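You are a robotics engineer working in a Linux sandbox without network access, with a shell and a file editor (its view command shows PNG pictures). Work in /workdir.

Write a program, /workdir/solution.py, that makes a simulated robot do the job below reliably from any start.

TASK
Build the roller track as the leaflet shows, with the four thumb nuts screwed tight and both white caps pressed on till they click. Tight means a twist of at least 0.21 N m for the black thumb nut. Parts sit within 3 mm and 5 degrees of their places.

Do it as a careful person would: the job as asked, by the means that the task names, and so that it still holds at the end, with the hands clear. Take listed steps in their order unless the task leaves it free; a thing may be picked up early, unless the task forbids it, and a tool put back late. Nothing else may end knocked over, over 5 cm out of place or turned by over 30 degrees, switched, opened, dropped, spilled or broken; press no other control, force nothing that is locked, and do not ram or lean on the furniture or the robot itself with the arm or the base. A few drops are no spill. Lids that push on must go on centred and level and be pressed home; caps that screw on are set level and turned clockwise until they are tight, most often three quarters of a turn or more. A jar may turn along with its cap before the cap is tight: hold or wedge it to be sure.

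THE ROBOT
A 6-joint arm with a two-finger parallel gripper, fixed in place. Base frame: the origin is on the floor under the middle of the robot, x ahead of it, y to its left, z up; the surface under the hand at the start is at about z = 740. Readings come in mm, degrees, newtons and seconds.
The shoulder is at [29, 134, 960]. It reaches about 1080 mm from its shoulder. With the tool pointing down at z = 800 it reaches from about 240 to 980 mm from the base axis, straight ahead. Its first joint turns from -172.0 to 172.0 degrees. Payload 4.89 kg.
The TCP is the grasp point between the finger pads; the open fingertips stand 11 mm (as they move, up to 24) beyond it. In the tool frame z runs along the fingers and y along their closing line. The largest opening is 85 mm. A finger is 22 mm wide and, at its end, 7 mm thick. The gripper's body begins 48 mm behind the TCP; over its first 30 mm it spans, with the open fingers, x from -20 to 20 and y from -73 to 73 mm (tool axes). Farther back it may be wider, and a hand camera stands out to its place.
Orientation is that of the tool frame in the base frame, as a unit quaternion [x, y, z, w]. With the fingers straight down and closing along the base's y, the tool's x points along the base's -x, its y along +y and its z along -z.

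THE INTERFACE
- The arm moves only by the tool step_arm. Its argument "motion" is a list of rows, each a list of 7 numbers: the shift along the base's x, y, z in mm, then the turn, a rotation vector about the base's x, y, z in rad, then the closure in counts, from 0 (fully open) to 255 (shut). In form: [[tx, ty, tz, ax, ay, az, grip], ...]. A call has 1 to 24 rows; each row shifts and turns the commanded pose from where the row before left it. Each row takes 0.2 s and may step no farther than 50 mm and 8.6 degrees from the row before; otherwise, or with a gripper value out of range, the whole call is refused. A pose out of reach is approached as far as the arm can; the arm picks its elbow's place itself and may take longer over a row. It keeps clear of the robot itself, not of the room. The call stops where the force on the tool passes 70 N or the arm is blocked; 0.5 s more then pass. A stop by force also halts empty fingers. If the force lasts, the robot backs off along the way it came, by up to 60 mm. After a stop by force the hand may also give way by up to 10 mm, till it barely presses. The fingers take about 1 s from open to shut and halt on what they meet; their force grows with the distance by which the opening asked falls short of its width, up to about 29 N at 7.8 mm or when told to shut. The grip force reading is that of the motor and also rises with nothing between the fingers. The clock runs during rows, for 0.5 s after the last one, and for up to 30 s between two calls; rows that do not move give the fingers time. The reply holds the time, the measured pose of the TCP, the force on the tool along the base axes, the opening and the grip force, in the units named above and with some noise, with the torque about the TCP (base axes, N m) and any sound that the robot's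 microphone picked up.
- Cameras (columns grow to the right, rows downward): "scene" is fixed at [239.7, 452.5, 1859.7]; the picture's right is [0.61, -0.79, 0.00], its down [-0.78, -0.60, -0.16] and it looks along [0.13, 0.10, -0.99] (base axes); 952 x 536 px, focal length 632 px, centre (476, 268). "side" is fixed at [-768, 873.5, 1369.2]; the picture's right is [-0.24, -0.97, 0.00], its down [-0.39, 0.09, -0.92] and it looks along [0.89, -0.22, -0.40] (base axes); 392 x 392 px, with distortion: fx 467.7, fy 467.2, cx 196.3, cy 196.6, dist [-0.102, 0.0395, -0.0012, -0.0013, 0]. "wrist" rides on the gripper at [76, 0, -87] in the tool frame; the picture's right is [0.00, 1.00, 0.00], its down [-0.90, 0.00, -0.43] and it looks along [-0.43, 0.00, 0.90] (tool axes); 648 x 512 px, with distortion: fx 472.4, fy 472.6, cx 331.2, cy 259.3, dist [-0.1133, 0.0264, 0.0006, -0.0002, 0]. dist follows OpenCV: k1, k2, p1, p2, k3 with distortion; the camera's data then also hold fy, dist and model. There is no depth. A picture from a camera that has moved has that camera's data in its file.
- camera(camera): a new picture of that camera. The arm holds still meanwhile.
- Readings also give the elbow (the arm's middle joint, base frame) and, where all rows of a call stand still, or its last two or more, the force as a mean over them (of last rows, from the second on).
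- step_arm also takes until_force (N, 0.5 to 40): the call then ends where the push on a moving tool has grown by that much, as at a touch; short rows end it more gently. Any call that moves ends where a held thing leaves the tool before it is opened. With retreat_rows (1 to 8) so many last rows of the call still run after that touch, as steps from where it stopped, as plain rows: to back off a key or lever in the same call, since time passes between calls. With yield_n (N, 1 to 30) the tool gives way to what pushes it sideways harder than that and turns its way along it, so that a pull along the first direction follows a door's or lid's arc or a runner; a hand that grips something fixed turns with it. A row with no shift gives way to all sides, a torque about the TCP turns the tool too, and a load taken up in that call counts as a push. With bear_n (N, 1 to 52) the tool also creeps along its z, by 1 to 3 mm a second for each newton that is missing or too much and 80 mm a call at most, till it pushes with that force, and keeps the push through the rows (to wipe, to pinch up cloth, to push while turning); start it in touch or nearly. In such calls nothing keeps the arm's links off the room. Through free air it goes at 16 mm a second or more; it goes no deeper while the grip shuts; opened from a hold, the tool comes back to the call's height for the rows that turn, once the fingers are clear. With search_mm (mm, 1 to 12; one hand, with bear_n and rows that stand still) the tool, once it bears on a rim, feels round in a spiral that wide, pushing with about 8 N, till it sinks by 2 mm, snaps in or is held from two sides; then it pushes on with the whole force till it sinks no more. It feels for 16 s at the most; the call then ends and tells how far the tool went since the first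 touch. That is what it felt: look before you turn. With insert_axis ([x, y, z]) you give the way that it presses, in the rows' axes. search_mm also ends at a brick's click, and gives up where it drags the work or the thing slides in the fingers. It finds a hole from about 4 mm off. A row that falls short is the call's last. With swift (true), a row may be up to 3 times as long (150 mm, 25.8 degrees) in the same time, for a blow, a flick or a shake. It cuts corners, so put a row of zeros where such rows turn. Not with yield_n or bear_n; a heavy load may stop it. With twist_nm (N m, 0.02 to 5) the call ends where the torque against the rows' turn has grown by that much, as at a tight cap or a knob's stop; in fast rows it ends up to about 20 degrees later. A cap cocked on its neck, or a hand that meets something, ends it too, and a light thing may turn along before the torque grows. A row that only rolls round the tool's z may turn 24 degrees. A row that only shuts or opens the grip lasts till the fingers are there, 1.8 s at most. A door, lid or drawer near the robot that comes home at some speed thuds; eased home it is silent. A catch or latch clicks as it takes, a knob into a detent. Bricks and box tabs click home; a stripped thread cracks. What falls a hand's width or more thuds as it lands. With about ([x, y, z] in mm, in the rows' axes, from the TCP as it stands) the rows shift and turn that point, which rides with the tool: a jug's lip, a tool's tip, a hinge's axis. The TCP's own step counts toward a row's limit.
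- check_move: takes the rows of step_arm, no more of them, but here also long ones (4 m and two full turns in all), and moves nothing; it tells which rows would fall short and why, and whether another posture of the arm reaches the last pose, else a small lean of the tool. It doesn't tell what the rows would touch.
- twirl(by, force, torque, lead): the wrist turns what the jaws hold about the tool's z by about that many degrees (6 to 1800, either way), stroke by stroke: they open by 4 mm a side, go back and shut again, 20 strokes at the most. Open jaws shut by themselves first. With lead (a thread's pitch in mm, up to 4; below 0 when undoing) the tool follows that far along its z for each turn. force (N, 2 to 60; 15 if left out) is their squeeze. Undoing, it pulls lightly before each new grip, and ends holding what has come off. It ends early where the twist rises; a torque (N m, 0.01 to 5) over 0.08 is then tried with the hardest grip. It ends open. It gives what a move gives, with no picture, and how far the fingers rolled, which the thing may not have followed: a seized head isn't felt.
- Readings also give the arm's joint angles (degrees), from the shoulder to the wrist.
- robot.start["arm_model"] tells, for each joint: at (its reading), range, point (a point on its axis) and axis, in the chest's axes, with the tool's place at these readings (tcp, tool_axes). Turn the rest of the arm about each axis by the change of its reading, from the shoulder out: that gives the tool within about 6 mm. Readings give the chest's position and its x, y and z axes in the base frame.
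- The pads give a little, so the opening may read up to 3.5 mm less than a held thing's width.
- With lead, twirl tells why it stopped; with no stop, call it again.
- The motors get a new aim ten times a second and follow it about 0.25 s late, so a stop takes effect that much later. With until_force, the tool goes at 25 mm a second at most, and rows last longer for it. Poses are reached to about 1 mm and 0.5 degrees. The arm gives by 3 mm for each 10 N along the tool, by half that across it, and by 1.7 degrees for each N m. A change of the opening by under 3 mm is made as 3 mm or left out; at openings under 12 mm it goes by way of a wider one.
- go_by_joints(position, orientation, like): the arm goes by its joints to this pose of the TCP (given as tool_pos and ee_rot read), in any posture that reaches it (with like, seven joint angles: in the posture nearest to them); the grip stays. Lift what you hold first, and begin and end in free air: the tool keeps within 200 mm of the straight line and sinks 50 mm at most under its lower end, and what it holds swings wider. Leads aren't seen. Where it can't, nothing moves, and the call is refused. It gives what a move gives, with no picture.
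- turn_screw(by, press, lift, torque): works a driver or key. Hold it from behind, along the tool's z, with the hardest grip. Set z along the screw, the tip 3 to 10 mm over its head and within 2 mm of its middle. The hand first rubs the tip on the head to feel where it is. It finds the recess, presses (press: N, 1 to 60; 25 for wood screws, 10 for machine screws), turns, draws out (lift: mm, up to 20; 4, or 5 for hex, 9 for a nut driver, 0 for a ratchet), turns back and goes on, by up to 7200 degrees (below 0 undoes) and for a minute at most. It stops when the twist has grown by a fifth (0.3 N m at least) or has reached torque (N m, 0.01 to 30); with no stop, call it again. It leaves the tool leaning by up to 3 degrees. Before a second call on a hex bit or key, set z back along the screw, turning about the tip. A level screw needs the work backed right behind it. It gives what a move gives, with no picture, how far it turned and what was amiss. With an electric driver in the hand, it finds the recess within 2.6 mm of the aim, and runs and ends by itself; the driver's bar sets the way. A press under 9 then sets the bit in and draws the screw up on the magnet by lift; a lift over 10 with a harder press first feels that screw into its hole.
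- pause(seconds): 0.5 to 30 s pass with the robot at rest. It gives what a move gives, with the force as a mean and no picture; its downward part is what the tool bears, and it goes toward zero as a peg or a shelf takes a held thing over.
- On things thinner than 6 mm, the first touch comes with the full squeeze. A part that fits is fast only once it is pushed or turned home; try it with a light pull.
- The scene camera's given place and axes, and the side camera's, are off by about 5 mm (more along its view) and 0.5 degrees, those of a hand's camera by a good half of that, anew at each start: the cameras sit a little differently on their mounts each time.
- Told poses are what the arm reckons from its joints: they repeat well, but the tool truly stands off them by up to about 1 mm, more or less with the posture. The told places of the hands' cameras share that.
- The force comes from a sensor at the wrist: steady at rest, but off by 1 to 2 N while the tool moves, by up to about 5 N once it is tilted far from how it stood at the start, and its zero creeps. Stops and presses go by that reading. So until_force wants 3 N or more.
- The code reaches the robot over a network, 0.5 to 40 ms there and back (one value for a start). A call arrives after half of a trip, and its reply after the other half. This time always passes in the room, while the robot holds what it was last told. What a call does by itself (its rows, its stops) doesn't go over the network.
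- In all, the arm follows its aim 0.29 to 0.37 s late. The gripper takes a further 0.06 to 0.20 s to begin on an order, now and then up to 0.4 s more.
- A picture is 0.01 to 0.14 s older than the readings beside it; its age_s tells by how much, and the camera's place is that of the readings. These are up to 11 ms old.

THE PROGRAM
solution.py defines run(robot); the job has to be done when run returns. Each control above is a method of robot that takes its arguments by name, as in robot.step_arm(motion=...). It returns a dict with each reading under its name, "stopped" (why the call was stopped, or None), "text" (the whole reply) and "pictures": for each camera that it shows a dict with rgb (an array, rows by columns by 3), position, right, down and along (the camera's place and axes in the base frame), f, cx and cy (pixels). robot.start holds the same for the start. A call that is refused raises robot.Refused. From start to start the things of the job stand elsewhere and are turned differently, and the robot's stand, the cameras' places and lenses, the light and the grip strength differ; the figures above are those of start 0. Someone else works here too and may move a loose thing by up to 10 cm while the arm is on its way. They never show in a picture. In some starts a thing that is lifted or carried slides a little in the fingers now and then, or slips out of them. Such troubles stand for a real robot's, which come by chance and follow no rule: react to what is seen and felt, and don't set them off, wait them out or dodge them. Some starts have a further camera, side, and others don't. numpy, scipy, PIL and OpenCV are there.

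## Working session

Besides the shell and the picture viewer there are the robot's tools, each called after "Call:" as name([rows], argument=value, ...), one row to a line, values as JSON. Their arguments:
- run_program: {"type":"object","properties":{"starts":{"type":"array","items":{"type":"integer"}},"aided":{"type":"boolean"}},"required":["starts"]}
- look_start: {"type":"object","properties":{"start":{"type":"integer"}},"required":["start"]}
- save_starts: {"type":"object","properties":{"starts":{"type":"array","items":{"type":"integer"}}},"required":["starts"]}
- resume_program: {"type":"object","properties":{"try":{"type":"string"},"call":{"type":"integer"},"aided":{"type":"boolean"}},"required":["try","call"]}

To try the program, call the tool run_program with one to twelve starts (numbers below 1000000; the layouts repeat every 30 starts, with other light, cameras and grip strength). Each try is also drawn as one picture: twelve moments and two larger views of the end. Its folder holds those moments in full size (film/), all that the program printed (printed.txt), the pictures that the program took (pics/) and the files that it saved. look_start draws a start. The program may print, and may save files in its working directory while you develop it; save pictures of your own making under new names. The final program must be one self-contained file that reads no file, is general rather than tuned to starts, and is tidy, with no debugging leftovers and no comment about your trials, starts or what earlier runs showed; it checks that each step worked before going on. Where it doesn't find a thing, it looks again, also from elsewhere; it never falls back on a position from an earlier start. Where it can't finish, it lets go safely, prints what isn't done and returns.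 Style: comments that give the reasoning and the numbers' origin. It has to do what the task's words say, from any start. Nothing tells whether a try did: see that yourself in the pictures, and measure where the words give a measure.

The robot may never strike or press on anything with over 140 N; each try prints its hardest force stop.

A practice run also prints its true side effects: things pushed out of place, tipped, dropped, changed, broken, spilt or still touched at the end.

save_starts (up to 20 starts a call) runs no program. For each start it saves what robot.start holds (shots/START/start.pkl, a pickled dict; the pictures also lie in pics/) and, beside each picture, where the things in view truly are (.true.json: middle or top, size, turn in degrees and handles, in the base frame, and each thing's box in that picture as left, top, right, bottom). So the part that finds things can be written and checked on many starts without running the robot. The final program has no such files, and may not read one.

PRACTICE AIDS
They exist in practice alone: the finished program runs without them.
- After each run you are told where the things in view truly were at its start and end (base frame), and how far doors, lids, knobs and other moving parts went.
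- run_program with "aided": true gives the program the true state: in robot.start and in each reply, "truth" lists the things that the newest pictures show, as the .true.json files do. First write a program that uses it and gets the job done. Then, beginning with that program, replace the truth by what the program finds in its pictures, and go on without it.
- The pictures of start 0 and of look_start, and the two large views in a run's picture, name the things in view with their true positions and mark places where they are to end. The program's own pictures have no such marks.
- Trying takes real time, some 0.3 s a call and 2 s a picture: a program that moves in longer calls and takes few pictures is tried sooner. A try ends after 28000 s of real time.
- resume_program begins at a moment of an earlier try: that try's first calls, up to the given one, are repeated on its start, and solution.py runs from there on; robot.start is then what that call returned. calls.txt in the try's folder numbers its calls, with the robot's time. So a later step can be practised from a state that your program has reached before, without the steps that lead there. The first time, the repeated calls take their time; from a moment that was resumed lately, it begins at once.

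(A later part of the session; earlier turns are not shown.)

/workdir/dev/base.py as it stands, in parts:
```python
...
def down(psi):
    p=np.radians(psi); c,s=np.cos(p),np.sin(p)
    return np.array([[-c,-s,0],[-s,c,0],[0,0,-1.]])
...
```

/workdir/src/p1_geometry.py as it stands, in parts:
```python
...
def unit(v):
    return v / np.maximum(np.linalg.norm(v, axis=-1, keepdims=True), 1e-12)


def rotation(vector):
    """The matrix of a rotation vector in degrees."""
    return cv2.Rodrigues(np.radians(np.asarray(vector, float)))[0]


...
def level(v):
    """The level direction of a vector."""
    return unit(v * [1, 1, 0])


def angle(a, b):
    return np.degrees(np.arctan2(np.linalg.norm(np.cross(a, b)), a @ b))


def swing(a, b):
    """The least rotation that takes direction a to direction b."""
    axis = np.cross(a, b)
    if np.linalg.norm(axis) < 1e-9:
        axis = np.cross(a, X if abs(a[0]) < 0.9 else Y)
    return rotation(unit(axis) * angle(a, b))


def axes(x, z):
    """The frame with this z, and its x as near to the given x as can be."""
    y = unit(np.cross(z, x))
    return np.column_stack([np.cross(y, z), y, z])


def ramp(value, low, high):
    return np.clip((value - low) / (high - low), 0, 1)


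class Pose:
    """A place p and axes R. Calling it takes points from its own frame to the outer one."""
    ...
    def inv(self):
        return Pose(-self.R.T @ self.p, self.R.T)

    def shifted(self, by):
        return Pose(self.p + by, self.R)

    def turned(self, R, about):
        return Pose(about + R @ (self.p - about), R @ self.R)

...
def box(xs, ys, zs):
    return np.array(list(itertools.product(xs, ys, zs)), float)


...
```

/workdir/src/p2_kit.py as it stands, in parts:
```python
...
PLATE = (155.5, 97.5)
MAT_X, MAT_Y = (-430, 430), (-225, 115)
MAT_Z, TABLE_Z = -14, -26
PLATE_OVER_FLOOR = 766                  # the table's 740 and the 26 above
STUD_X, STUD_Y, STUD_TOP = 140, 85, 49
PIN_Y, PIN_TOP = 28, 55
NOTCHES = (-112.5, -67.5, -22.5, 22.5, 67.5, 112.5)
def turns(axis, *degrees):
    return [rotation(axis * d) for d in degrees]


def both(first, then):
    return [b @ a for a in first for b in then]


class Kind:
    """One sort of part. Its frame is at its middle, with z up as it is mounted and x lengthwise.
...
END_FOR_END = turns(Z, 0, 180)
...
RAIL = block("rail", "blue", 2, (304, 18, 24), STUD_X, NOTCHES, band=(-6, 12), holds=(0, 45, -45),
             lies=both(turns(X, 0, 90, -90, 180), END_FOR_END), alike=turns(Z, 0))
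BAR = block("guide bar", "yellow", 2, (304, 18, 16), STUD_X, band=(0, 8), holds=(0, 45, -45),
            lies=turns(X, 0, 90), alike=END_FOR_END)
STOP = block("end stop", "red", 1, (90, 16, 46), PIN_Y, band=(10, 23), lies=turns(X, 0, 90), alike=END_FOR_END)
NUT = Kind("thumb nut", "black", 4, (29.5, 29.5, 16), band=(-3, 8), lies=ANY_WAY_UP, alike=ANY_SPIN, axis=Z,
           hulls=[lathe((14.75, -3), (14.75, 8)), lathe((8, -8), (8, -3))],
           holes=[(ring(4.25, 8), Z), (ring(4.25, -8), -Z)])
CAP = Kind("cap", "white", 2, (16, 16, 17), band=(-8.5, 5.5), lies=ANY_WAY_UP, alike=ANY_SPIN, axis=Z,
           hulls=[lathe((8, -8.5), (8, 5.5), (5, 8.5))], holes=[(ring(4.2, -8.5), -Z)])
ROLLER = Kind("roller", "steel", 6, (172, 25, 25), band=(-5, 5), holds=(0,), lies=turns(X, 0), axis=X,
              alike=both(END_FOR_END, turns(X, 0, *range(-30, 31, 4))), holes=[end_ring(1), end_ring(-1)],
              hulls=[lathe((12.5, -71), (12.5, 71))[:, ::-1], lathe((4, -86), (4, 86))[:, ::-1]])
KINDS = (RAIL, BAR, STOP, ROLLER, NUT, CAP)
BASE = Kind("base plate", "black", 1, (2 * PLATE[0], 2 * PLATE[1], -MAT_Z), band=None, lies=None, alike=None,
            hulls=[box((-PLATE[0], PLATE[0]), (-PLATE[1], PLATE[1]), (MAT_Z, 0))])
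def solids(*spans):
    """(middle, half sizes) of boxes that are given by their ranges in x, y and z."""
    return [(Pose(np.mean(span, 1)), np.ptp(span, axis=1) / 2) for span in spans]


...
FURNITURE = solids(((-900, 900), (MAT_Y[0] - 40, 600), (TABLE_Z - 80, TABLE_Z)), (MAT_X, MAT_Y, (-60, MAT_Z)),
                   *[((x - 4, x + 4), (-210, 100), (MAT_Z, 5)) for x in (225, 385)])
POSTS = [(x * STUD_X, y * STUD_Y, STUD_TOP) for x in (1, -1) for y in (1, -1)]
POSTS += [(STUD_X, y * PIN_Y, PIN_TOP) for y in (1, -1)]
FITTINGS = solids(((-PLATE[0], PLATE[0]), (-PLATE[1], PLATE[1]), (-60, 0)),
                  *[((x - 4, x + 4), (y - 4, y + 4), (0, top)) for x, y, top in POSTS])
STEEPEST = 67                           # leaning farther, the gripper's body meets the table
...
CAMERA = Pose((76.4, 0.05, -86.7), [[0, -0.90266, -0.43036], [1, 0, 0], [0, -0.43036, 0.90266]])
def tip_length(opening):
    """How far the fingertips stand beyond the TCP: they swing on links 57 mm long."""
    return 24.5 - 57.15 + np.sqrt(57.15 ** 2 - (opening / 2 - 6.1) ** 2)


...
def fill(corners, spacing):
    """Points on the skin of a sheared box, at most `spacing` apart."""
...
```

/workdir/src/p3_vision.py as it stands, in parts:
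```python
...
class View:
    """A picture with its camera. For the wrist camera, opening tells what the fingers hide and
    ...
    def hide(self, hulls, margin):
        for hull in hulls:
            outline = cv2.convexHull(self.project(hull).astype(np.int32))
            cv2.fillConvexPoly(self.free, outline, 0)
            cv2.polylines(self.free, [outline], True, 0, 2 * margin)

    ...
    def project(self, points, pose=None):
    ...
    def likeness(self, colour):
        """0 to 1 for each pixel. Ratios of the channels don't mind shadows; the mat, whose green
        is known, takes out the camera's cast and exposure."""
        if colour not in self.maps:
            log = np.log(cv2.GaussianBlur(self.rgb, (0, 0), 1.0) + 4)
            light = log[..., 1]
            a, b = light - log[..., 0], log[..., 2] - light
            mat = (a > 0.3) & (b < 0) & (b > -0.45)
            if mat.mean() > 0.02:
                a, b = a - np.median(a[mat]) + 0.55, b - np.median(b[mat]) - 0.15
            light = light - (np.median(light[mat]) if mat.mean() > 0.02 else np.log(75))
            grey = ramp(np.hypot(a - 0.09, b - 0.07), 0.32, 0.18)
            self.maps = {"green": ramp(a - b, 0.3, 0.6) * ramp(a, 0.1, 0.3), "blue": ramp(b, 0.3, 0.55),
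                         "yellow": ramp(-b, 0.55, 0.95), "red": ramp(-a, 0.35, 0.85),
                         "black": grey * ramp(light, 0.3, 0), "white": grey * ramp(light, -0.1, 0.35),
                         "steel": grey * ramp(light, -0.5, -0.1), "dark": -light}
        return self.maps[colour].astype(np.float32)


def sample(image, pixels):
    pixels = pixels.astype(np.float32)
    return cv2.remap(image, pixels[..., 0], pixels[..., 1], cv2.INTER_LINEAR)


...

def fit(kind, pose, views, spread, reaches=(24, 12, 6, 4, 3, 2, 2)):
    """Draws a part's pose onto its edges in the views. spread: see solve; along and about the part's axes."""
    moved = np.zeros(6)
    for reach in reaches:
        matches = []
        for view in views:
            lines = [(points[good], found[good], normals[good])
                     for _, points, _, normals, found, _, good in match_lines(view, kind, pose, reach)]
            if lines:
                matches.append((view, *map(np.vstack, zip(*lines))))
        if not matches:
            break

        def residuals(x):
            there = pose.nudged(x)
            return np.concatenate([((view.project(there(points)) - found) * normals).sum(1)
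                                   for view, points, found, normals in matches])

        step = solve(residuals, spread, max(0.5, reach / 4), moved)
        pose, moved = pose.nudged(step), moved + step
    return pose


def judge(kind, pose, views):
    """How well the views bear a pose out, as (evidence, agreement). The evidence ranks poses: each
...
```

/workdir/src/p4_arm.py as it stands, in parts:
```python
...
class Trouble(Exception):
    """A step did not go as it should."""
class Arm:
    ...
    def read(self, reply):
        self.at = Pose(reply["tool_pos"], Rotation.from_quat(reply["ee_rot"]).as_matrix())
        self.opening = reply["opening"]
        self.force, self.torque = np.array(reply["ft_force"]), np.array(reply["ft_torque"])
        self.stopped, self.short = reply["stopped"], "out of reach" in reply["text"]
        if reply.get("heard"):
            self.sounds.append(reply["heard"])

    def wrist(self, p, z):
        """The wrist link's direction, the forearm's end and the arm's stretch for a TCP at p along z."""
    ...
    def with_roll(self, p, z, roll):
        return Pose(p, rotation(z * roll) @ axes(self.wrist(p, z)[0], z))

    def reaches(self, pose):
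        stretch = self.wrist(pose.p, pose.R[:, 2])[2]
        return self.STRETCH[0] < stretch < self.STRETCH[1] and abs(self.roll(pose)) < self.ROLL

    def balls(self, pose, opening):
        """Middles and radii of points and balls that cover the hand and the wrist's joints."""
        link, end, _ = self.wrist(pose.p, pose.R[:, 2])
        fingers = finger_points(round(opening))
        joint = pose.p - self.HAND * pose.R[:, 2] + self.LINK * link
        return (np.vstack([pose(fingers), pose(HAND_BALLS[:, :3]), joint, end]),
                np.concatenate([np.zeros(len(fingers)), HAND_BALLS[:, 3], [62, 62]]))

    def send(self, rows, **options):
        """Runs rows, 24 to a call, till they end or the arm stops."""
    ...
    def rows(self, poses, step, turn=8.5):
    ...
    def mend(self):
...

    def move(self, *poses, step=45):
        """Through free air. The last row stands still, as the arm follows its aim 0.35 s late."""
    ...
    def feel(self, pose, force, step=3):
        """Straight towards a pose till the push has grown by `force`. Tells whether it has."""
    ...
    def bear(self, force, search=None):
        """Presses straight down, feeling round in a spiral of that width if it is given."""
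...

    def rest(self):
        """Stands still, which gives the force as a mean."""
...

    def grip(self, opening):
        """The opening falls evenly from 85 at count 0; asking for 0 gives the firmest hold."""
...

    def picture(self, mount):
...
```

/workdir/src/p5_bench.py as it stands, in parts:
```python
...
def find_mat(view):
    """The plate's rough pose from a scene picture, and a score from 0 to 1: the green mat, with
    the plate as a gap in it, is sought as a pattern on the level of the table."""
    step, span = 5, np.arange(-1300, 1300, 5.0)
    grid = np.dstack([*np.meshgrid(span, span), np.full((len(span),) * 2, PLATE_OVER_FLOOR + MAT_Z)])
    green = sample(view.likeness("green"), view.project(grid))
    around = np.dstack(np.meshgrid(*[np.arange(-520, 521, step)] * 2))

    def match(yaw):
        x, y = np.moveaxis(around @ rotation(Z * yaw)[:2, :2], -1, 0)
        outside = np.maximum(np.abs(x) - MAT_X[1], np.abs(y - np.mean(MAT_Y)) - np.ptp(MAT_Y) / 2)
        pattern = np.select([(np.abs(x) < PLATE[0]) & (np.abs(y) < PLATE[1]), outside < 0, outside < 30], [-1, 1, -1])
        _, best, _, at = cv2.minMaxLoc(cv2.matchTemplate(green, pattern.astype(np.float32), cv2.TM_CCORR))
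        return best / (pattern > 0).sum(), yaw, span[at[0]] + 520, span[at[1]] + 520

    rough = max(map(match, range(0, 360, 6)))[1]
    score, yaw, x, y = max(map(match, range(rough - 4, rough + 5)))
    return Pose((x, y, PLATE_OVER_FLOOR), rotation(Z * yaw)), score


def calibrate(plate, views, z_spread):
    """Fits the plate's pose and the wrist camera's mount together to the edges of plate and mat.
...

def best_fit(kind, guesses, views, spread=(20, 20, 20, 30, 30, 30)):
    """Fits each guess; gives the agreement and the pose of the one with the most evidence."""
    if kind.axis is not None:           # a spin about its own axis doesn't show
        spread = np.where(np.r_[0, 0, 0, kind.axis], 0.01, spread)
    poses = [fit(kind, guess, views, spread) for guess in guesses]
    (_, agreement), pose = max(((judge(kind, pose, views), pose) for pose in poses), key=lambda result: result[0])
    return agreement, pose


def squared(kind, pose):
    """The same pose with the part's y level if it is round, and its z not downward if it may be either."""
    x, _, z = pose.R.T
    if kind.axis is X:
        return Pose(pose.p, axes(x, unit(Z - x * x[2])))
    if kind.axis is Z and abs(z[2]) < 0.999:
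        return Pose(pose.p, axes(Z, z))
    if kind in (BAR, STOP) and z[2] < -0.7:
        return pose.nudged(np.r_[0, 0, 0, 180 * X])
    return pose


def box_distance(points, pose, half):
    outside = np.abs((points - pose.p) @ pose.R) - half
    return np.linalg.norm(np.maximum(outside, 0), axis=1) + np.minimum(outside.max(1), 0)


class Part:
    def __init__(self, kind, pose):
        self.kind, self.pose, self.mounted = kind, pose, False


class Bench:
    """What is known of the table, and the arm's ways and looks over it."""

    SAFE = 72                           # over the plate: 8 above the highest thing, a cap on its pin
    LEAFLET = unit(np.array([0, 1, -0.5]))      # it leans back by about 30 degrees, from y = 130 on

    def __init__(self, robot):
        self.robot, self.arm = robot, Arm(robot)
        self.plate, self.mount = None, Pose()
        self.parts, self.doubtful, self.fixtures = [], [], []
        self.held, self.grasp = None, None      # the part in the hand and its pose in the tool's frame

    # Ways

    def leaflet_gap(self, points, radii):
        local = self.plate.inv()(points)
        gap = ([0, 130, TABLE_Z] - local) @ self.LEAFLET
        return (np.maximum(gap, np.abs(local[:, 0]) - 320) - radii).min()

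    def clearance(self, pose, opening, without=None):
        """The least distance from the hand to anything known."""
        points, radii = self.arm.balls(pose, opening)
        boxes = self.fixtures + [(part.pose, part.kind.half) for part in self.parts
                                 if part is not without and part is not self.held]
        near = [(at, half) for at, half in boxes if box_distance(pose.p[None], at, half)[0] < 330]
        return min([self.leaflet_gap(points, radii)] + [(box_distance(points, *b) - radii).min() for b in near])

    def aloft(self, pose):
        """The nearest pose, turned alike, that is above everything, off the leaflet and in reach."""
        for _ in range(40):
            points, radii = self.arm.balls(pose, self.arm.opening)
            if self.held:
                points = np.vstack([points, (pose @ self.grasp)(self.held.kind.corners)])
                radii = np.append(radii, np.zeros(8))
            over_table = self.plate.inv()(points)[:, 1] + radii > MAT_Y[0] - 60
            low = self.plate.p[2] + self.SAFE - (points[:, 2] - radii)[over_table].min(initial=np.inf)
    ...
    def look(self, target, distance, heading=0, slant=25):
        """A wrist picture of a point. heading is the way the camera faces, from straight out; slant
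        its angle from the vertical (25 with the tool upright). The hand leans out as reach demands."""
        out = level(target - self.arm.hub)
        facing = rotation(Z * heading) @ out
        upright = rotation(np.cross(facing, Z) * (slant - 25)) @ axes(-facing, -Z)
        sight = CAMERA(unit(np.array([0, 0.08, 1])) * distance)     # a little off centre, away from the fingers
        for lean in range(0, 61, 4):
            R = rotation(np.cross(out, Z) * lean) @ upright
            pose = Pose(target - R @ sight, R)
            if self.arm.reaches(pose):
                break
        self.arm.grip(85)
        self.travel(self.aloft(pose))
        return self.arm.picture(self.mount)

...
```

```bash
cd /workdir && python - <<'EOF'
def sub(f,a,b,n=1):
    s=open(f).read(); assert s.count(a)>=1,(f,a); assert n!=1 or s.count(a)==1,(f,a,s.count(a)); open(f,'w').write(s.replace(a,b))
f='src/p1_geometry.py'
sub(f,'''def rotation(vector):''','''def cross(a, b):
    """As np.cross for two vectors, but many times faster."""
    return np.array([a[1] * b[2] - a[2] * b[1], a[2] * b[0] - a[0] * b[2], a[0] * b[1] - a[1] * b[0]])


def rotation(vector):''')
s=open(f).read(); head,tail=s.split('def rotation(vector):'); open(f,'w').write(head+'def rotation(vector):'+tail.replace('np.cross','cross'))
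sub(f,'''def swing(a, b):''','''def bearing(a, b):
    """The turn about the vertical that leads from direction a to direction b."""
    return np.degrees(np.arctan2(cross(a, b)[2], a[:2] @ b[:2]))


def swing(a, b):''')
s=open(f).read().rstrip()+'''


def box_distance(points, pose, half):
    outside = np.abs((points - pose.p) @ pose.R) - half
    return np.linalg.norm(np.maximum(outside, 0), axis=-1) + np.minimum(outside.max(-1), 0)


def tilt(pose, up=Z):
    return angle(pose.R[:, 2], up)
'''
open(f,'w').write(s)
f='src/p2_kit.py'
sub(f,'Kind("base plate", "black"','Kind("base plate", "grey"')
sub(f,'''FITTINGS = solids(''','''# All that the finished track can hide of the plate's edges: rails with bars, nuts, and the end stop.
TRACK = [box((-152, 152), (y - 9, y + 9), (0, 40)) for y in (STUD_Y, -STUD_Y)]
TRACK += [box((x - 15, x + 15), (y - 15, y + 15), (45, 56)) for x, y, _ in POSTS[:4]]
TRACK += [box((STUD_X - 8, STUD_X + 8), (-45, 45), (0, 63))]
FITTINGS = solids(''')
f='src/p3_vision.py'
sub(f,'''"steel": grey * ramp(light, -0.5, -0.1), "dark": -light}
        return self.maps[colour].astype(np.float32)''','''"steel": grey * ramp(light, -0.5, -0.1), "grey": grey, "dark": -light}
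            self.maps = {name: image.astype(np.float32) for name, image in self.maps.items()}
        return self.maps[colour]''')
sub(f,'''def fit(kind, pose, views, spread, reaches=(24, 12, 6, 4, 3, 2, 2)):
    """Draws a part's pose onto its edges in the views. spread: see solve; along and about the part's axes."""
    moved = np.zeros(6)
''','''FREE, FLAT = (20, 20, 20, 30, 30, 30), (20, 20, 0.01, 0.01, 0.01, 5)
WIDE, NARROW = (24, 12, 6, 4, 3, 2, 2), (5, 3, 3, 2, 2)


def fit(kind, pose, views, spread=FREE, reaches=WIDE):
    """Draws a part's pose onto its edges in the views, looking for them within so many px each time.
    spread: see solve; along and about the part's axes."""
    if kind.axis is not None:           # a spin about its own axis doesn't show
        spread = np.where(np.r_[0, 0, 0, kind.axis], 0.01, spread)
    moved = np.zeros(6)
''')
s=open(f).read().rstrip()+'''


def likeliest(kind, poses, views):
    """The agreement and the pose of the one with the most evidence."""
    (_, agreement), pose = max(((judge(kind, pose, views), pose) for pose in poses), key=lambda result: result[0])
    return agreement, pose


def measure(kind, guesses, views):
    """The best fit from any of the guesses, with its agreement. Shaded sides can draw a free fit
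    askew, so each guess is also fitted without letting it tip at first."""
    poses = [fit(kind, guess, views) for guess in guesses]
    for guess in guesses:
        untipped = fit(kind, guess, views, np.r_[FREE[:3], np.where(np.abs(guess.R[2]) > 0.9, 30, 0.01)])
        poses.append(fit(kind, untipped, views, FREE, NARROW))
    return likeliest(kind, poses, views)
'''
open(f,'w').write(s)
old=open('src/p5_bench.py').read()
head=old[:old.index('def best_fit(')]
sq=old[old.index('def squared('):old.index('def box_distance(')]
open('src/p5_bench.py','w').write('\n'+head+sq+'''class Part:
    def __init__(self, kind, pose):
        self.kind, self.pose, self.mounted = kind, pose, False

    def is_same(self, other):
        return self.kind is other.kind and np.linalg.norm(self.pose.p - other.pose.p) < 12


class Bench:
    """What is known of the table, and the arm's ways and looks over it."""

    SAFE = 72                           # over the plate: 8 above the highest thing, a cap on its pin
    LEAFLET = unit(np.array([0, 1, -0.5]))      # it leans back by about 30 degrees, from y = 130 on

    def __init__(self, robot):
        self.robot, self.arm = robot, Arm(robot)
        self.table, self.plate = None, None     # the plate's frame as it lay at first, and as it lies now
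        self.mount, self.bias = Pose(), Pose()
        self.parts, self.doubtful, self.stale = [], [], False
        self.held, self.grasp = None, None      # the part in the hand and its pose in the tool's frame
        self.lost = None                        # a part that fell, with the place under the hand at the time

    # Ways

    def obstacles(self, without=None):
        """(pose, half sizes) of boxes round all that is known, the table and the mat first."""
        return ([(self.table @ pose, half) for pose, half in FURNITURE]
                + [(self.plate @ pose, half) for pose, half in FITTINGS]
                + [(part.pose, part.kind.half) for part in self.parts if part not in (without, self.held)])

    def leaflet_gap(self, points, radii):
        local = self.table.inv()(points)
        gap = ([0, 130, TABLE_Z] - local) @ self.LEAFLET
        return (np.maximum(gap, np.abs(local[:, 0]) - 320) - radii).min()

    def clearance(self, pose, opening, without=None):
        """The least distance from the hand to anything known."""
        points, radii = self.arm.balls(pose, opening)
        near = [solid for solid in self.obstacles(without) if box_distance(pose.p, *solid) < 330]
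        return min([self.leaflet_gap(points, radii)] + [(box_distance(points, *b) - radii).min() for b in near])

    def aloft(self, pose):
        """The nearest pose, turned alike, that is above everything, off the leaflet and in reach."""
        for _ in range(40):
            points, radii = self.arm.balls(pose, self.arm.opening)
            if self.held:
                points = np.vstack([points, (pose @ self.grasp)(self.held.kind.corners)])
                radii = np.append(radii, np.zeros(8))
            over_table = self.table.inv()(points)[:, 1] + radii > MAT_Y[0] - 60
            low = self.table.p[2] + self.SAFE - (points[:, 2] - radii)[over_table].min(initial=np.inf)
            near = 10 - self.leaflet_gap(points, radii)
            far = self.arm.wrist(pose.p, pose.R[:, 2])[2] - self.arm.STRETCH[1]
            if max(low, near, far) < 0.5:
                break
            pose = pose.shifted(max(low, 0) * Z - max(near, 0) * self.table.R[:, 1]
                                + max(far, 0) * level(self.arm.hub - pose.p))
        return pose

    def travel(self, goal):
        """Up, across and down. The last joint's angle changes evenly, so it never winds up."""
        arm = self.arm
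        ends = [(pose.p, pose.R[:, 2], arm.roll(pose)) for pose in (arm.aim, goal)]
        (p0, z0, roll0), (p1, z1, roll1) = ends
        n = int(max(np.linalg.norm(p1 - p0) / 38, np.hypot(roll1 - roll0, angle(z0, z1)) / 7)) + 1
        way = [self.aloft(arm.with_roll(p0 + t * (p1 - p0), unit(z0 + t * (z1 - z0)), roll0 + t * (roll1 - roll0)))
               for t in np.linspace(0, 1, n + 1)]
        arm.move(*way, goal, step=49)

    def fingertip(self, point):
        """The pose of the shut hand, upright if reach allows, whose tips are at a point."""
        out = level(point - self.arm.hub)
        for lean in range(0, 45, 2):
            R = rotation(cross(out, Z) * lean) @ axes(-out, -Z)
            pose = Pose(point - tip_length(0) * R[:, 2], R)
            if self.arm.reaches(pose.shifted(50 * Z)):
                break
        return pose

    # Looks

    def look(self, target, distance, heading=0, slant=25):
        """A wrist picture of a point. heading is the way the camera faces, from straight out; slant
        its angle from the vertical (25 with the tool upright). Where reach falls short, the hand
        leans out; for a steep view it may rather turn round the line of sight, which keeps the view."""
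        out = level(target - self.arm.hub)
        facing = rotation(Z * heading) @ out
        upright = rotation(cross(facing, Z) * (slant - 25)) @ axes(-facing, -Z)
        sight = CAMERA(unit(np.array([0, 0.08, 1])) * distance)     # a little off centre, away from the fingers
        options = itertools.product(range(0, 61, 4), (0, 180, 160, -160) if slant < 10 else (0,))
        for lean, spin in sorted(options, key=lambda option: option[0] + 20 * bool(option[1])):
            R = rotation(cross(out, Z) * lean) @ upright @ rotation(CAMERA.R[:, 2] * spin)
            pose = Pose(target - R @ sight, R)
            if self.arm.reaches(pose):
                break
        pose = self.aloft(pose)
        if self.arm.closure:            # the jaws open wide only where there is room
            self.travel(self.aloft(self.arm.aim))
            self.arm.grip(85)
        self.travel(self.aloft(pose))
        return self.arm.picture(self.mount)

    def overview(self, heading=0):
        """Pictures that cover the mat and the table round it, each spot at least twice."""
        xs = (-480, -330, -170, 0, 170, 330)
        if self.table.inv()(self.arm.at.p)[0] > 0:
            xs = xs[::-1]
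        return [self.look(self.table([x, -85, MAT_Z]), 430, heading, 15) for x in xs]

    def close_views(self, kind, pose):
        """Views from several sides. A long part is seen across, so that both its ends are in the
        picture, and a rail also from behind, as its notches may face either way."""
        if kind.half[0] < 50:
            return [self.look(pose.p, 215, heading) for heading in (-45, 0, 45)]
        along = level(pose.R[:, 0])
        across = bearing(pose.p - self.arm.hub, along) % 180 - 90
        looks = [(-0.35, across, 28), (0.35, across, 5)]
        if kind is RAIL:
            looks.append((0, across - np.copysign(150, across), 35))
        return [self.look(pose.p + shift * kind.half[0] * along, 120 + kind.half[0], heading, slant)
                for shift, heading, slant in looks]

    # The plate

    def find_plate(self):
        """Finds the plate and learns how the camera sits. Gives the pictures that were taken for it."""
        scene = self.robot.start["pictures"]["scene"]
        for _ in range(3):
            self.table = self.plate = find_mat(View(scene))
            views = self.overview()
            for x, y, heading, slant in ((90, -10, -80, 20), (60, 20, -30, 35), (0, -30, 0, 10),
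                                         (-60, 20, 30, 35), (-90, -10, 80, 20)):
                views.append(self.look(self.table([x, y, 0]), 260, heading, slant))
            plate, self.mount, miss = calibrate(self.table, views, 5)
            if miss < 0.6:
                break
            scene = self.robot.camera(camera="scene")["pictures"]["scene"]      # the arm is elsewhere now
        else:
            raise Trouble("the base plate was not found")
        # Pictures mix up the plate's height with the camera's; a light touch on it settles that.
        touch = self.fingertip(plate([0, -50, 0]))
        self.arm.grip(0)
        self.travel(touch.shifted(25 * Z))
        if not self.arm.feel(touch.shifted(-8 * Z), 4):
            raise Trouble("the base plate is not where it was seen")
        self.arm.rest()
        self.table, self.mount, _ = calibrate(plate.shifted((self.arm.at.p - touch.p)[2] * Z), views, 0.01)
        self.plate = self.table
        self.bias = self.plate.inv() @ self.glance()[1]
        return views

    def glance(self):
        """(agreement, pose) of the plate in one picture. It is always the same view of the same
        edges, so its error stays the same too, and changes show to a few tenths of a mm."""
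        view = self.look(self.plate.p, 330, bearing(self.plate.p - self.arm.hub, self.plate.R[:, 1]), 30)
        view.hide([self.plate(hull) for hull in TRACK], 3)
        view.hide([part.pose(part.kind.points) for part in self.parts if not part.mounted], 3)
        return likeliest(BASE, [fit(BASE, self.plate @ self.bias, [view], FLAT, NARROW)], [view])

    def follow_plate(self):
        """The plate lies loose on the mat, so it is looked at again after every step and every mishap."""
        was = self.plate
        for heading in (0, 25, None):
            agreement, seen = self.glance()
            if agreement > 0.6:
                self.plate = seen @ self.bias.inv()
                break
            if heading is None:
                raise Trouble("the base plate is not to be seen")
            views = self.overview(heading)[2:5]
            guesses = [was @ Pose(shift) for shift in box(range(-100, 101, 25), range(-100, 101, 25), [0])]
            self.plate = likeliest(BASE, [fit(BASE, guess, views, FLAT) for guess in guesses], views)[1]
        for part in self.parts:
            if part.mounted:
                part.pose = self.plate @ was.inv() @ part.pose

    # Loose parts

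    def ground(self, points):
        """The points moved up or down on to the mat, the plate or the track."""
        local = self.plate.inv()(points)
        local[..., 2] = np.where((np.abs(local[..., :2]) < PLATE).all(-1), 0, MAT_Z)
        for part in self.parts:
            if part.mounted:            # 10 wider all round, which bridges the gaps between the rollers
                over = (np.abs(part.pose.inv()(points)[..., :2]) < part.kind.half[:2] + 10).all(-1)
                top = part.pose.p[2] + part.kind.half[2] - self.plate.p[2]
                local[..., 2] = np.where(over, np.maximum(local[..., 2], top), local[..., 2])
        return self.plate(local)

    def colour_map(self, kind, views, grid):
        """How much of a kind's colour the views show at each point of a grid, and where none sees it."""
        known = [part.pose(part.kind.points) for part in self.parts if part.mounted and part.kind is kind]
        if kind is NUT:                 # the plate is as black as a nut
            known.append(self.plate(BASE.points))
        liked, seen = np.zeros((2, *grid.shape[:2]), np.float32)
        for view in views:
            likeness = view.likeness(kind.colour) * view.free
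            for points in known:
                cv2.fillConvexPoly(likeness, cv2.convexHull(view.project(points).astype(np.int32)), 0)
            pixels = view.project(grid)
            liked += sample(likeness, pixels)
            seen += sample(view.free, pixels)
        return liked / np.maximum(seen, 1), seen == 0

    def sightings(self, kind, views, near=None):
        """(score, rough pose), best first, where the views show a kind's colour within its footprint
        and not round it. The search covers the table, or 250 mm round the point `near`."""
        step = 2
        low, high = np.array([-760, -420]), np.array([560, 380])
        if near is not None:
            low, high = (self.table.inv()(near)[:2] + side * 250 for side in (-1, 1))
        x, y = np.meshgrid(*(np.arange(a, b, step) for a, b in zip(low, high)))
        middle = self.ground(self.table(np.dstack([x, y, 0 * x]))) + kind.half[2] * Z
        # Of a roller it is the upper side that looks like steel.
        liked, unseen = self.colour_map(kind, views, middle + 9 * Z * (kind is ROLLER))
        length, width = (71, 11) if kind is ROLLER else kind.half[:2]
        span = np.arange(-int(length / step) - 6, int(length / step) + 7) * step
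        around = np.dstack(np.meshgrid(span, span))
        scores, yaws = np.zeros((2, *x.shape))
        for yaw in [0] if kind.axis is Z else range(0, 180, 2 if length > 100 else 4):
            local = np.abs(around @ rotation(Z * yaw)[:2, :2])
            outside = np.linalg.norm(local, axis=-1) - width if kind.axis is Z else (local - [length, width]).max(-1)
            inner, rim = outside < 0, (outside > 5) & (outside < 10)
            score = (cv2.filter2D(liked, -1, inner / inner.sum())
                     - cv2.filter2D(liked + unseen, -1, rim / rim.sum()))
            yaws[score > scores] = yaw
            scores = np.maximum(scores, score)
        scores[(y < MAT_Y[0] - 36) | (x < -660) | ((y > 125) & (np.abs(x) < 320))] = 0     # floor and leaflet
        found = []
        while len(found) < kind.count + 2 and scores.max() > (0.3 if kind.axis is Z else 0.4):
            at = np.unravel_index(scores.argmax(), scores.shape)
            pose = Pose(middle[at], self.table.R @ rotation(Z * yaws[at]))
            found.append((scores[at], pose))
            scores[box_distance(middle, pose, kind.half + 60 * Z) < 7] = 0
        return found

    def missing(self, kind):
        return kind.count - sum(part.kind is kind and part.mounted for part in self.parts)

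    def survey(self, views):
        """Finds the loose parts anew. Weak sightings are kept apart, to be looked at if need be."""
        self.parts, self.doubtful, self.stale = [part for part in self.parts if part.mounted], [], False
        for kind in filter(self.missing, KINDS):
            for rank, (score, pose) in enumerate(self.sightings(kind, views)):
                part = Part(kind, fit(kind, pose, views, (8, 8, 3, 3, 3, 3)))
                (self.parts if rank < self.missing(kind) and score > 0.55 else self.doubtful).append(part)

    def inspect(self, part):
        """Measures a part from close by. Tells whether one was found about where it was thought to be."""
        kind = part.kind
        for _ in range(2):
            views = self.close_views(kind, part.pose)
            found = [pose for _, pose in self.sightings(kind, views, part.pose.p)]
            if not found:
                return False
            rough = min(found, key=lambda pose: np.linalg.norm(pose.p - part.pose.p))
            centred = np.linalg.norm((rough.p - part.pose.p)[:2]) < 25
            part.pose = rough
            if centred:
                break
        agreement, pose = measure(kind, [rough @ Pose(R=lie) for lie in kind.lies], views)
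        if kind is RAIL:                # four ways round share one outline, and only the notches tell them apart
            pose = likeliest(kind, [pose @ Pose(R=flip) for flip in both(turns(X, 0, 180), END_FOR_END)], views)[1]
        part.pose = squared(kind, pose)
        return agreement > 0.55 and pose(kind.points)[:, 2].min() > self.table.p[2] + TABLE_Z - 5

    def on_plate(self, part):
        return (np.abs(self.plate.inv()(part.pose.p)[:2]) < PLATE).all()

    def loose(self, kind):
        """Yields the loose parts of a kind, each freshly measured: first what has fallen or lies in
        the way on the plate, then the nearer ones, which makes room for a hand that leans."""
        if self.stale:
            self.survey(self.overview())
        sure = sorted((part for part in self.parts if not part.mounted),
                      key=lambda part: (not self.on_plate(part), np.linalg.norm(part.pose.p - self.arm.hub)))
        candidates, found, self.lost = [self.lost] * bool(self.lost) + sure + self.doubtful, [], None
        for part in candidates:
            if part.kind is kind and len(found) < self.missing(kind) and not any(map(part.is_same, found)):
                self.parts = [other for other in self.parts if other is not part]
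                self.doubtful = [other for other in self.doubtful if other is not part]
                if self.inspect(part) and not any(map(part.is_same, found)):
                    self.parts = [other for other in self.parts if other.mounted or not part.is_same(other)] + [part]
                    found.append(part)
                    yield part
''')
f='src/p5_bench.py'
sub(f,'''"""The plate's rough pose from a scene picture, and a score from 0 to 1: the green mat, with
    the plate as a gap in it, is sought as a pattern on the level of the table."""''','''"""The plate's rough pose from a scene picture: the green mat, with the plate as a gap in it,
    is sought as a pattern on the level of the table."""''')
sub(f,'''    score, yaw, x, y = max(map(match, range(rough - 4, rough + 5)))
    return Pose((x, y, PLATE_OVER_FLOOR), rotation(Z * yaw)), score''','''    _, yaw, x, y = max(map(match, range(rough - 4, rough + 5)))
    return Pose((x, y, PLATE_OVER_FLOOR), rotation(Z * yaw))''')
sub(f,'''        pose = self.aloft(pose)
        if self.arm.closure:            # the jaws open wide only where there is room
            self.travel(self.aloft(self.arm.aim))
            self.arm.grip(85)
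''','''        if self.arm.closure:            # the jaws open wide only where there is room
            self.arm.move(self.aloft(self.arm.aim))
            self.arm.grip(85)
''')
EOF
cat > src/p6_handling.py <<'EOF'


# ---------------------------------------------------------------------------------------------
# Taking parts up and putting them down
# ---------------------------------------------------------------------------------------------

def way_out(tool):
    """The direction in which the hand comes and goes: as near to straight up as the pads allow."""
    y = tool.R[:, 1]
    return unit(Z - y * y[2])


def grasps(kind, floors, pitches=None):
    """(cost, the tool's pose in the part's frame) for the ways to hold a part. floors lists, in the
    part's frame, each way that is up while it is held, and how far the pads must keep above its foot."""
    low, high = kind.band
    line = np.linspace(low, high, 15)[:, None] * Z
    pitches = pitches or (range(-180, 180, 5) if kind.axis is Z else range(-40, 41, 10))
    for pitch, side, along in itertools.product(pitches, (1, -1), kind.holds):
        z = rotation(Y * pitch) @ -Z
        if any(angle(-z, up) > STEEPEST for up, _ in floors):
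            continue
        x = cross(side * Y, z)
        middle = -side * along * X
        tip = middle + (low + high) / 2 * Z + ((high - low) / 2 + 1) * z
        for up, gap in floors * 2:
            tip += up * max(0, (kind.points @ up).min() + gap - (tip @ up - 11 * abs(x @ up)))
        covered = (((line + middle - tip) @ z < 0) & (np.abs((line + middle - tip) @ x) < 11)).mean()
        if covered > 0.3:
            cost = 30 * (1 - covered) + 0.5 * abs(along)
            yield cost, Pose(tip - tip_length(kind.width) * z, np.column_stack([x, side * Y, z]))


class Handling(Bench):
    """Goals are lists of (cost, pose) for a part; a grasp is the tool's pose in the part's frame."""

    HOVER = 45

    def __init__(self, robot):
        super().__init__(robot)
        self.failed = []                # poses of the hand in which it did not get hold of a part

    def hand_cost(self, tool, rise):
        """What speaks against this pose of the hand, or None where it or the way to it is out of reach."""
        if tilt(tool, -Z) > STEEPEST or not all(self.arm.reaches(tool.shifted(rise * way))
                                                for way in (0, Z, way_out(tool))):
            return None
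        roll = abs(self.arm.roll(tool))
        tried = sum(np.linalg.norm(tool.p - other.p) < 8 and np.abs(tool.R - other.R).max() < 0.2
                    for other in self.failed)
        return tilt(tool, -Z) + 0.04 * roll + 0.1 * max(0, roll - 120) + 25 * tried

    def room(self, tool, part, margins):
        """The first of the margins by which the jaws can stand wider than the part on their way in."""
        for margin in margins:
            if all(self.clearance(tool.shifted(h * way_out(tool)), part.kind.width + margin, part) > 1.5
                   for h in (0, 12, 30)):
                return margin
        return None

    def best_goal(self, part, grasp, goals, rise):
        """The best of the goals for a part that is held so, with the hand's cost added, or None."""
        options = [(cost, self.hand_cost(goal @ grasp, rise), goal) for cost, goal in goals]
        options = sorted(((cost + more, goal) for cost, more, goal in options if more is not None), key=lambda o: o[0])
        return next((option for option in options[:40] if self.room(option[1] @ grasp, part, (5,))), None)

    def plan(self, part, goals, rise, gap=3, ways=None):
        """The best (part's pose, grasp, margin) that also leads to one of the goals, or None."""
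        up = goals[0][1].R[2]
        options = []
        for spin in part.kind.alike:
            pose = part.pose @ Pose(R=spin)
            for cost, grasp in ways or grasps(part.kind, [(pose.R[2], 3), (up, gap)]):
                more = self.hand_cost(pose @ grasp, self.HOVER)
                if more is not None:
                    options.append((cost + more, angle(-grasp.R[:, 2], up), pose, grasp))
        best, placings = (np.inf, None), {}
        for cost, least, pose, grasp in sorted(options, key=lambda option: option[0] + option[1]):
            if cost + least > best[0]:
                break
            key = tuple(np.round([*grasp.p, *grasp.R[:, 0]], 1))
            if placings.get(key, True) and (margin := self.room(pose @ grasp, part, (16, 11, 7, 4))):
                if key not in placings:
                    placings[key] = self.best_goal(part, grasp, goals, rise)
                if placings[key] and (total := cost + placings[key][0] + 80 / margin) < best[0]:
                    best = total, (pose, grasp, margin)
        return best[1]

    def ease(self, tool, force, way, stages):
        """Comes up to a pose against `way`, by feel and in stages, each of which mends the aim.
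        Tells whether it touched something."""
        for height in stages:
            if self.arm.feel(tool.shifted(height * way), force, 4):
                return True
            self.arm.mend()
        return False

    def rise(self):
        """Goes up by feel, so that nothing is dragged along. Tells whether the hand came free.
        8 N is well over the weight of any part, and less than it takes to lift the plate."""
        return not self.arm.feel(self.aloft(self.arm.aim).shifted(Z), 8, 20)

    def holding(self, kind):
        return -4.5 < self.arm.opening - kind.width < 2      # the pads give by up to 3.5

    def take(self, part, pose, grasp, margin):
        """Grips the part and lifts it."""
        arm, kind, tool = self.arm, part.kind, pose @ grasp
        way = way_out(tool)
        self.travel(tool.shifted(self.HOVER * way))
        view = arm.picture(self.mount)
        if likeliest(kind, [fit(kind, pose, [view], (1,) * 6, NARROW)], [view])[0] < 0.45:
            self.failed.append(tool)
            raise Trouble(f"the {kind.name} is no longer where it was")
        arm.grip(kind.width + margin)
        blocked = self.ease(tool, 6, way, (20, 8, 0))
        if not blocked:
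            arm.grip(0)
        if blocked or not self.holding(kind):
            self.failed.append(tool)
            self.let_go(kind, margin)
            raise Trouble(f"the fingers did not get round the {kind.name}")
        # The pads turn the part square to them and bring it to their middle.
        held = arm.at.inv() @ pose
        held = held.turned(swing(held.R[:, 1], grasp.R[1]), held(grasp.p * [1, 0, 0]))
        part.pose, self.held, self.grasp = pose, part, held.shifted(-held(grasp.p * [1, 0, 0])[1] * Y)
        if not self.rise():
            self.failed.append(tool)
            raise Trouble(f"the {kind.name} is caught on something")

    def check_hold(self):
        """Looks how the part sits in the fingers. It can only slide and turn in the plane of the pads."""
        kind, view = self.held.kind, self.arm.picture(self.mount)
        if self.holding(kind):
            spread = (0.01 if kind is BAR else 8, 0.3, 8, 0.2, 10, 0.1)
            guess = view.tool @ self.grasp
            agreement, pose = likeliest(kind, [fit(kind, guess, [view], spread, r) for r in (NARROW, WIDE)], [view])
            if agreement > 0.3:
                return
        raise Trouble(f"the {kind.name} is not in the fingers as it should be")

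    def release(self, kind, margin):
        if self.held:
            self.held.pose, self.held = self.arm.at @ self.grasp, None
        self.arm.grip(kind.width + margin)

    def let_go(self, kind, margin=7):
        """Opens just enough and withdraws."""
        self.release(kind, margin)
        if self.arm.feel(self.arm.aim.shifted(25 * way_out(self.arm.aim)), 8, 10):
            raise Trouble(f"the fingers did not come off the {kind.name}")

    def bring(self, goals, rise):
        """Carries the held part to `rise` over the best goal and looks at it again.
        Gives that goal, and the tool's pose for it."""
        option = self.best_goal(self.held, self.grasp.inv(), goals, rise)
        if option is None:
            raise Trouble(f"the {self.held.kind.name} can't be brought to its place as it is held")
        goal = option[1]
        self.travel((goal @ self.grasp.inv()).shifted(rise * Z))
        self.check_hold()
        return goal, goal @ self.grasp.inv()

    def spots(self, part, count):
        """Upright poses on the mat, near the part and the robot and with room all round."""
        kind = part.kind
        grid = box(np.arange(-410, 200, 15), np.arange(-205, 100, 15), [MAT_Z + kind.half[2]])
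        places, found = self.table(grid), []
        for yaw in (0,) if kind.axis is Z else (0, 90):
            skin = grid[:, None] + fill(kind.corners, 25) @ rotation(Z * yaw).T
            room = np.min([box_distance(self.table(skin), *solid) for solid in self.obstacles(part)[2:]], (0, 2))
            edge = np.minimum(skin[..., :2] - [MAT_X[0], MAT_Y[0]], [MAT_X[1], MAT_Y[1]] - skin[..., :2]).min((1, 2))
            costs = (0.02 * np.linalg.norm(places - part.pose.p, axis=1) + 0.3 * np.maximum(60 - room, 0)
                     + 0.3 * np.maximum(40 - edge, 0) + 0.03 * np.linalg.norm(places - self.arm.hub, axis=1))
            found += [(cost, Pose(place, self.table.R @ rotation(Z * yaw)))
                      for cost, place, free in zip(costs, places, (room > 15) & (edge > 3)) if free]
        chosen = []
        for cost, pose in sorted(found, key=lambda spot: spot[0]):
            if len(chosen) < count and all(np.linalg.norm(pose.p - other.p) > 40 for _, other in chosen):
                chosen.append((cost, pose))
        return chosen

    def shift(self, part, goals, gap):
        """Sets a part down on one of the goals on the mat, still holding it. Tells whether there was a way."""
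        plan = goals and self.plan(part, goals, 30, gap)
        if plan:
            self.take(part, *plan)
            self.ease(self.bring(goals, 30)[1], 3.5, Z, (12, 3, -2))
        return bool(plan)

    def topple(self, part):
        """Turns a block on to its next face. The pads can't get under it, so it is taken by its top
        5 mm and stood on one edge at 45 degrees. The jaws loosen, and as the hand draws away along
        the arc of the block's upper edge, the upper pad tips it over."""
        kind, (_, y, z) = part.kind, part.pose.R.T
        on_side = abs(y[2]) > abs(z[2])
        up, fall = (np.sign(y[2]) * y, -z) if on_side else (-z, y)
        length, width, height = 2 * kind.half[[0, 2, 1] if on_side else [0, 1, 2]]
        lying = Kind(kind.name, kind.colour, 1, (length, width, height), band=(height / 2 - 4.5, height / 2), lies=[],
                     alike=turns(Z, 0) if on_side and kind is RAIL else END_FOR_END)
        stand_in = Part(lying, Pose(part.pose.p, axes(cross(fall, up), up)))
        roll = rotation(X * -45)        # its top goes towards its +y
        lift = -(lying.corners @ roll[2]).min() - kind.half[2]
        goals = [(cost, spot @ Pose(lift * Z, end @ roll)) for cost, spot in self.spots(part, 12) for end in END_FOR_END]
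        self.parts[self.parts.index(part)] = stand_in
        try:
            if not self.shift(stand_in, goals, -np.inf):
                return False
            self.release(lying, 4)
            ahead, radius = level(stand_in.pose.R[:, 1]), np.hypot(width, height)
            # The upper edge's angles from the vertical, on to 30 degrees past the tipping point.
            arc = np.radians(np.linspace(45 - np.degrees(np.arctan2(width, height)), 30, 6))
            path = np.outer(np.sin(arc), ahead) + np.outer(np.cos(np.minimum(arc, 0)), Z)
            poses = [self.arm.aim.shifted(radius * (point - path[0])) for point in path[1:]]
            self.arm.send(self.arm.rows(poses + [poses[-1].shifted(10 * (ahead + Z))], 4), until_force=10)
            self.let_go(lying, 8)
            return True
        finally:
            self.parts[self.parts.index(stand_in)] = part
            part.pose = stand_in.pose

    def restage(self, part):
        """Brings a part a step nearer to standing upright and handy on the mat, if there is a way. A turn about
        the closing line is limited to some 120 degrees, so one that is upside down goes by way of its side."""
        kind = part.kind
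        if kind.axis is None and tilt(part.pose) > 45:
            return self.topple(part)
        spots = self.spots(part, 3)
        spins = kind.alike if kind.axis is Z else END_FOR_END
        done = self.shift(part, [(cost, spot @ Pose(R=spin)) for cost, spot in spots for spin in spins], 1.5)
        if not done and kind.axis is Z:
            # Its top is to point across or towards the robot, the side from which it is then taken.
            done = self.shift(part, [(cost, spot @ Pose((0, 0, kind.half[0] - kind.half[2]), lie))
                                     for cost, spot in spots
                                     for lie in both(turns(Y, -90), turns(Z, *range(0, 181, 30)))], 1.5)
        if done:
            self.let_go(kind)
        return done

    def fetch(self, kind, goals, rise, ways=None):
        """Finds a loose part and takes it so that it can be brought to one of the goals."""
        headings = [0, 25, -25]
        for _ in range(7):
            awkward = []
            for part in self.loose(kind):
                plan = tilt(part.pose) < (8 if kind.axis is Z else 45) and self.plan(part, goals, rise, 3, ways)
                if plan:
                    self.take(part, *plan)
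                    return part
                awkward.append(part)
                if self.on_plate(part):
                    break
            if not any(map(self.restage, awkward)):
                if not headings:
                    break
                self.survey(self.overview(headings.pop(0)))
        raise Trouble(f"there is no {kind.name} that can be taken")

    def recover(self):
        """After trouble: what is still in the fingers goes back where it lay, unless it is caught,
        and the hand gets clear. Anything may have moved, so all is looked at anew."""
        arm, part = self.arm, self.held
        self.stale = True
        arm.rest()
        if part and not self.holding(part.kind):
            under = arm.at @ self.grasp
            self.lost = Part(part.kind, Pose(self.ground(under.p) + part.kind.half[2] * Z, axes(under.R[:, 0], Z)))
            self.held = None
        elif part:
            if self.rise():
                tool = part.pose @ self.grasp.inv()
                self.travel(tool.shifted(40 * Z))
                self.ease(tool, 4, Z, (12, 0))
            self.let_go(part.kind)
        if not self.rise():
            arm.grip(min(85, arm.opening + 12))
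            if not self.rise():
                raise Trouble("the hand is caught")
        self.follow_plate()
EOF
cat > src/p7_job.py <<'EOF'


# ---------------------------------------------------------------------------------------------
# The leaflet's steps
# ---------------------------------------------------------------------------------------------

def seat(x, y, z, yaw=0):
    """A part's place in the plate's frame."""
    return Pose((x, y, z), rotation(Z * yaw))


class Job(Handling):
    """Each kind of part has a way to be put on, which gives the part, and a way to be finished and checked."""

    LEAD = 1.25                         # M8
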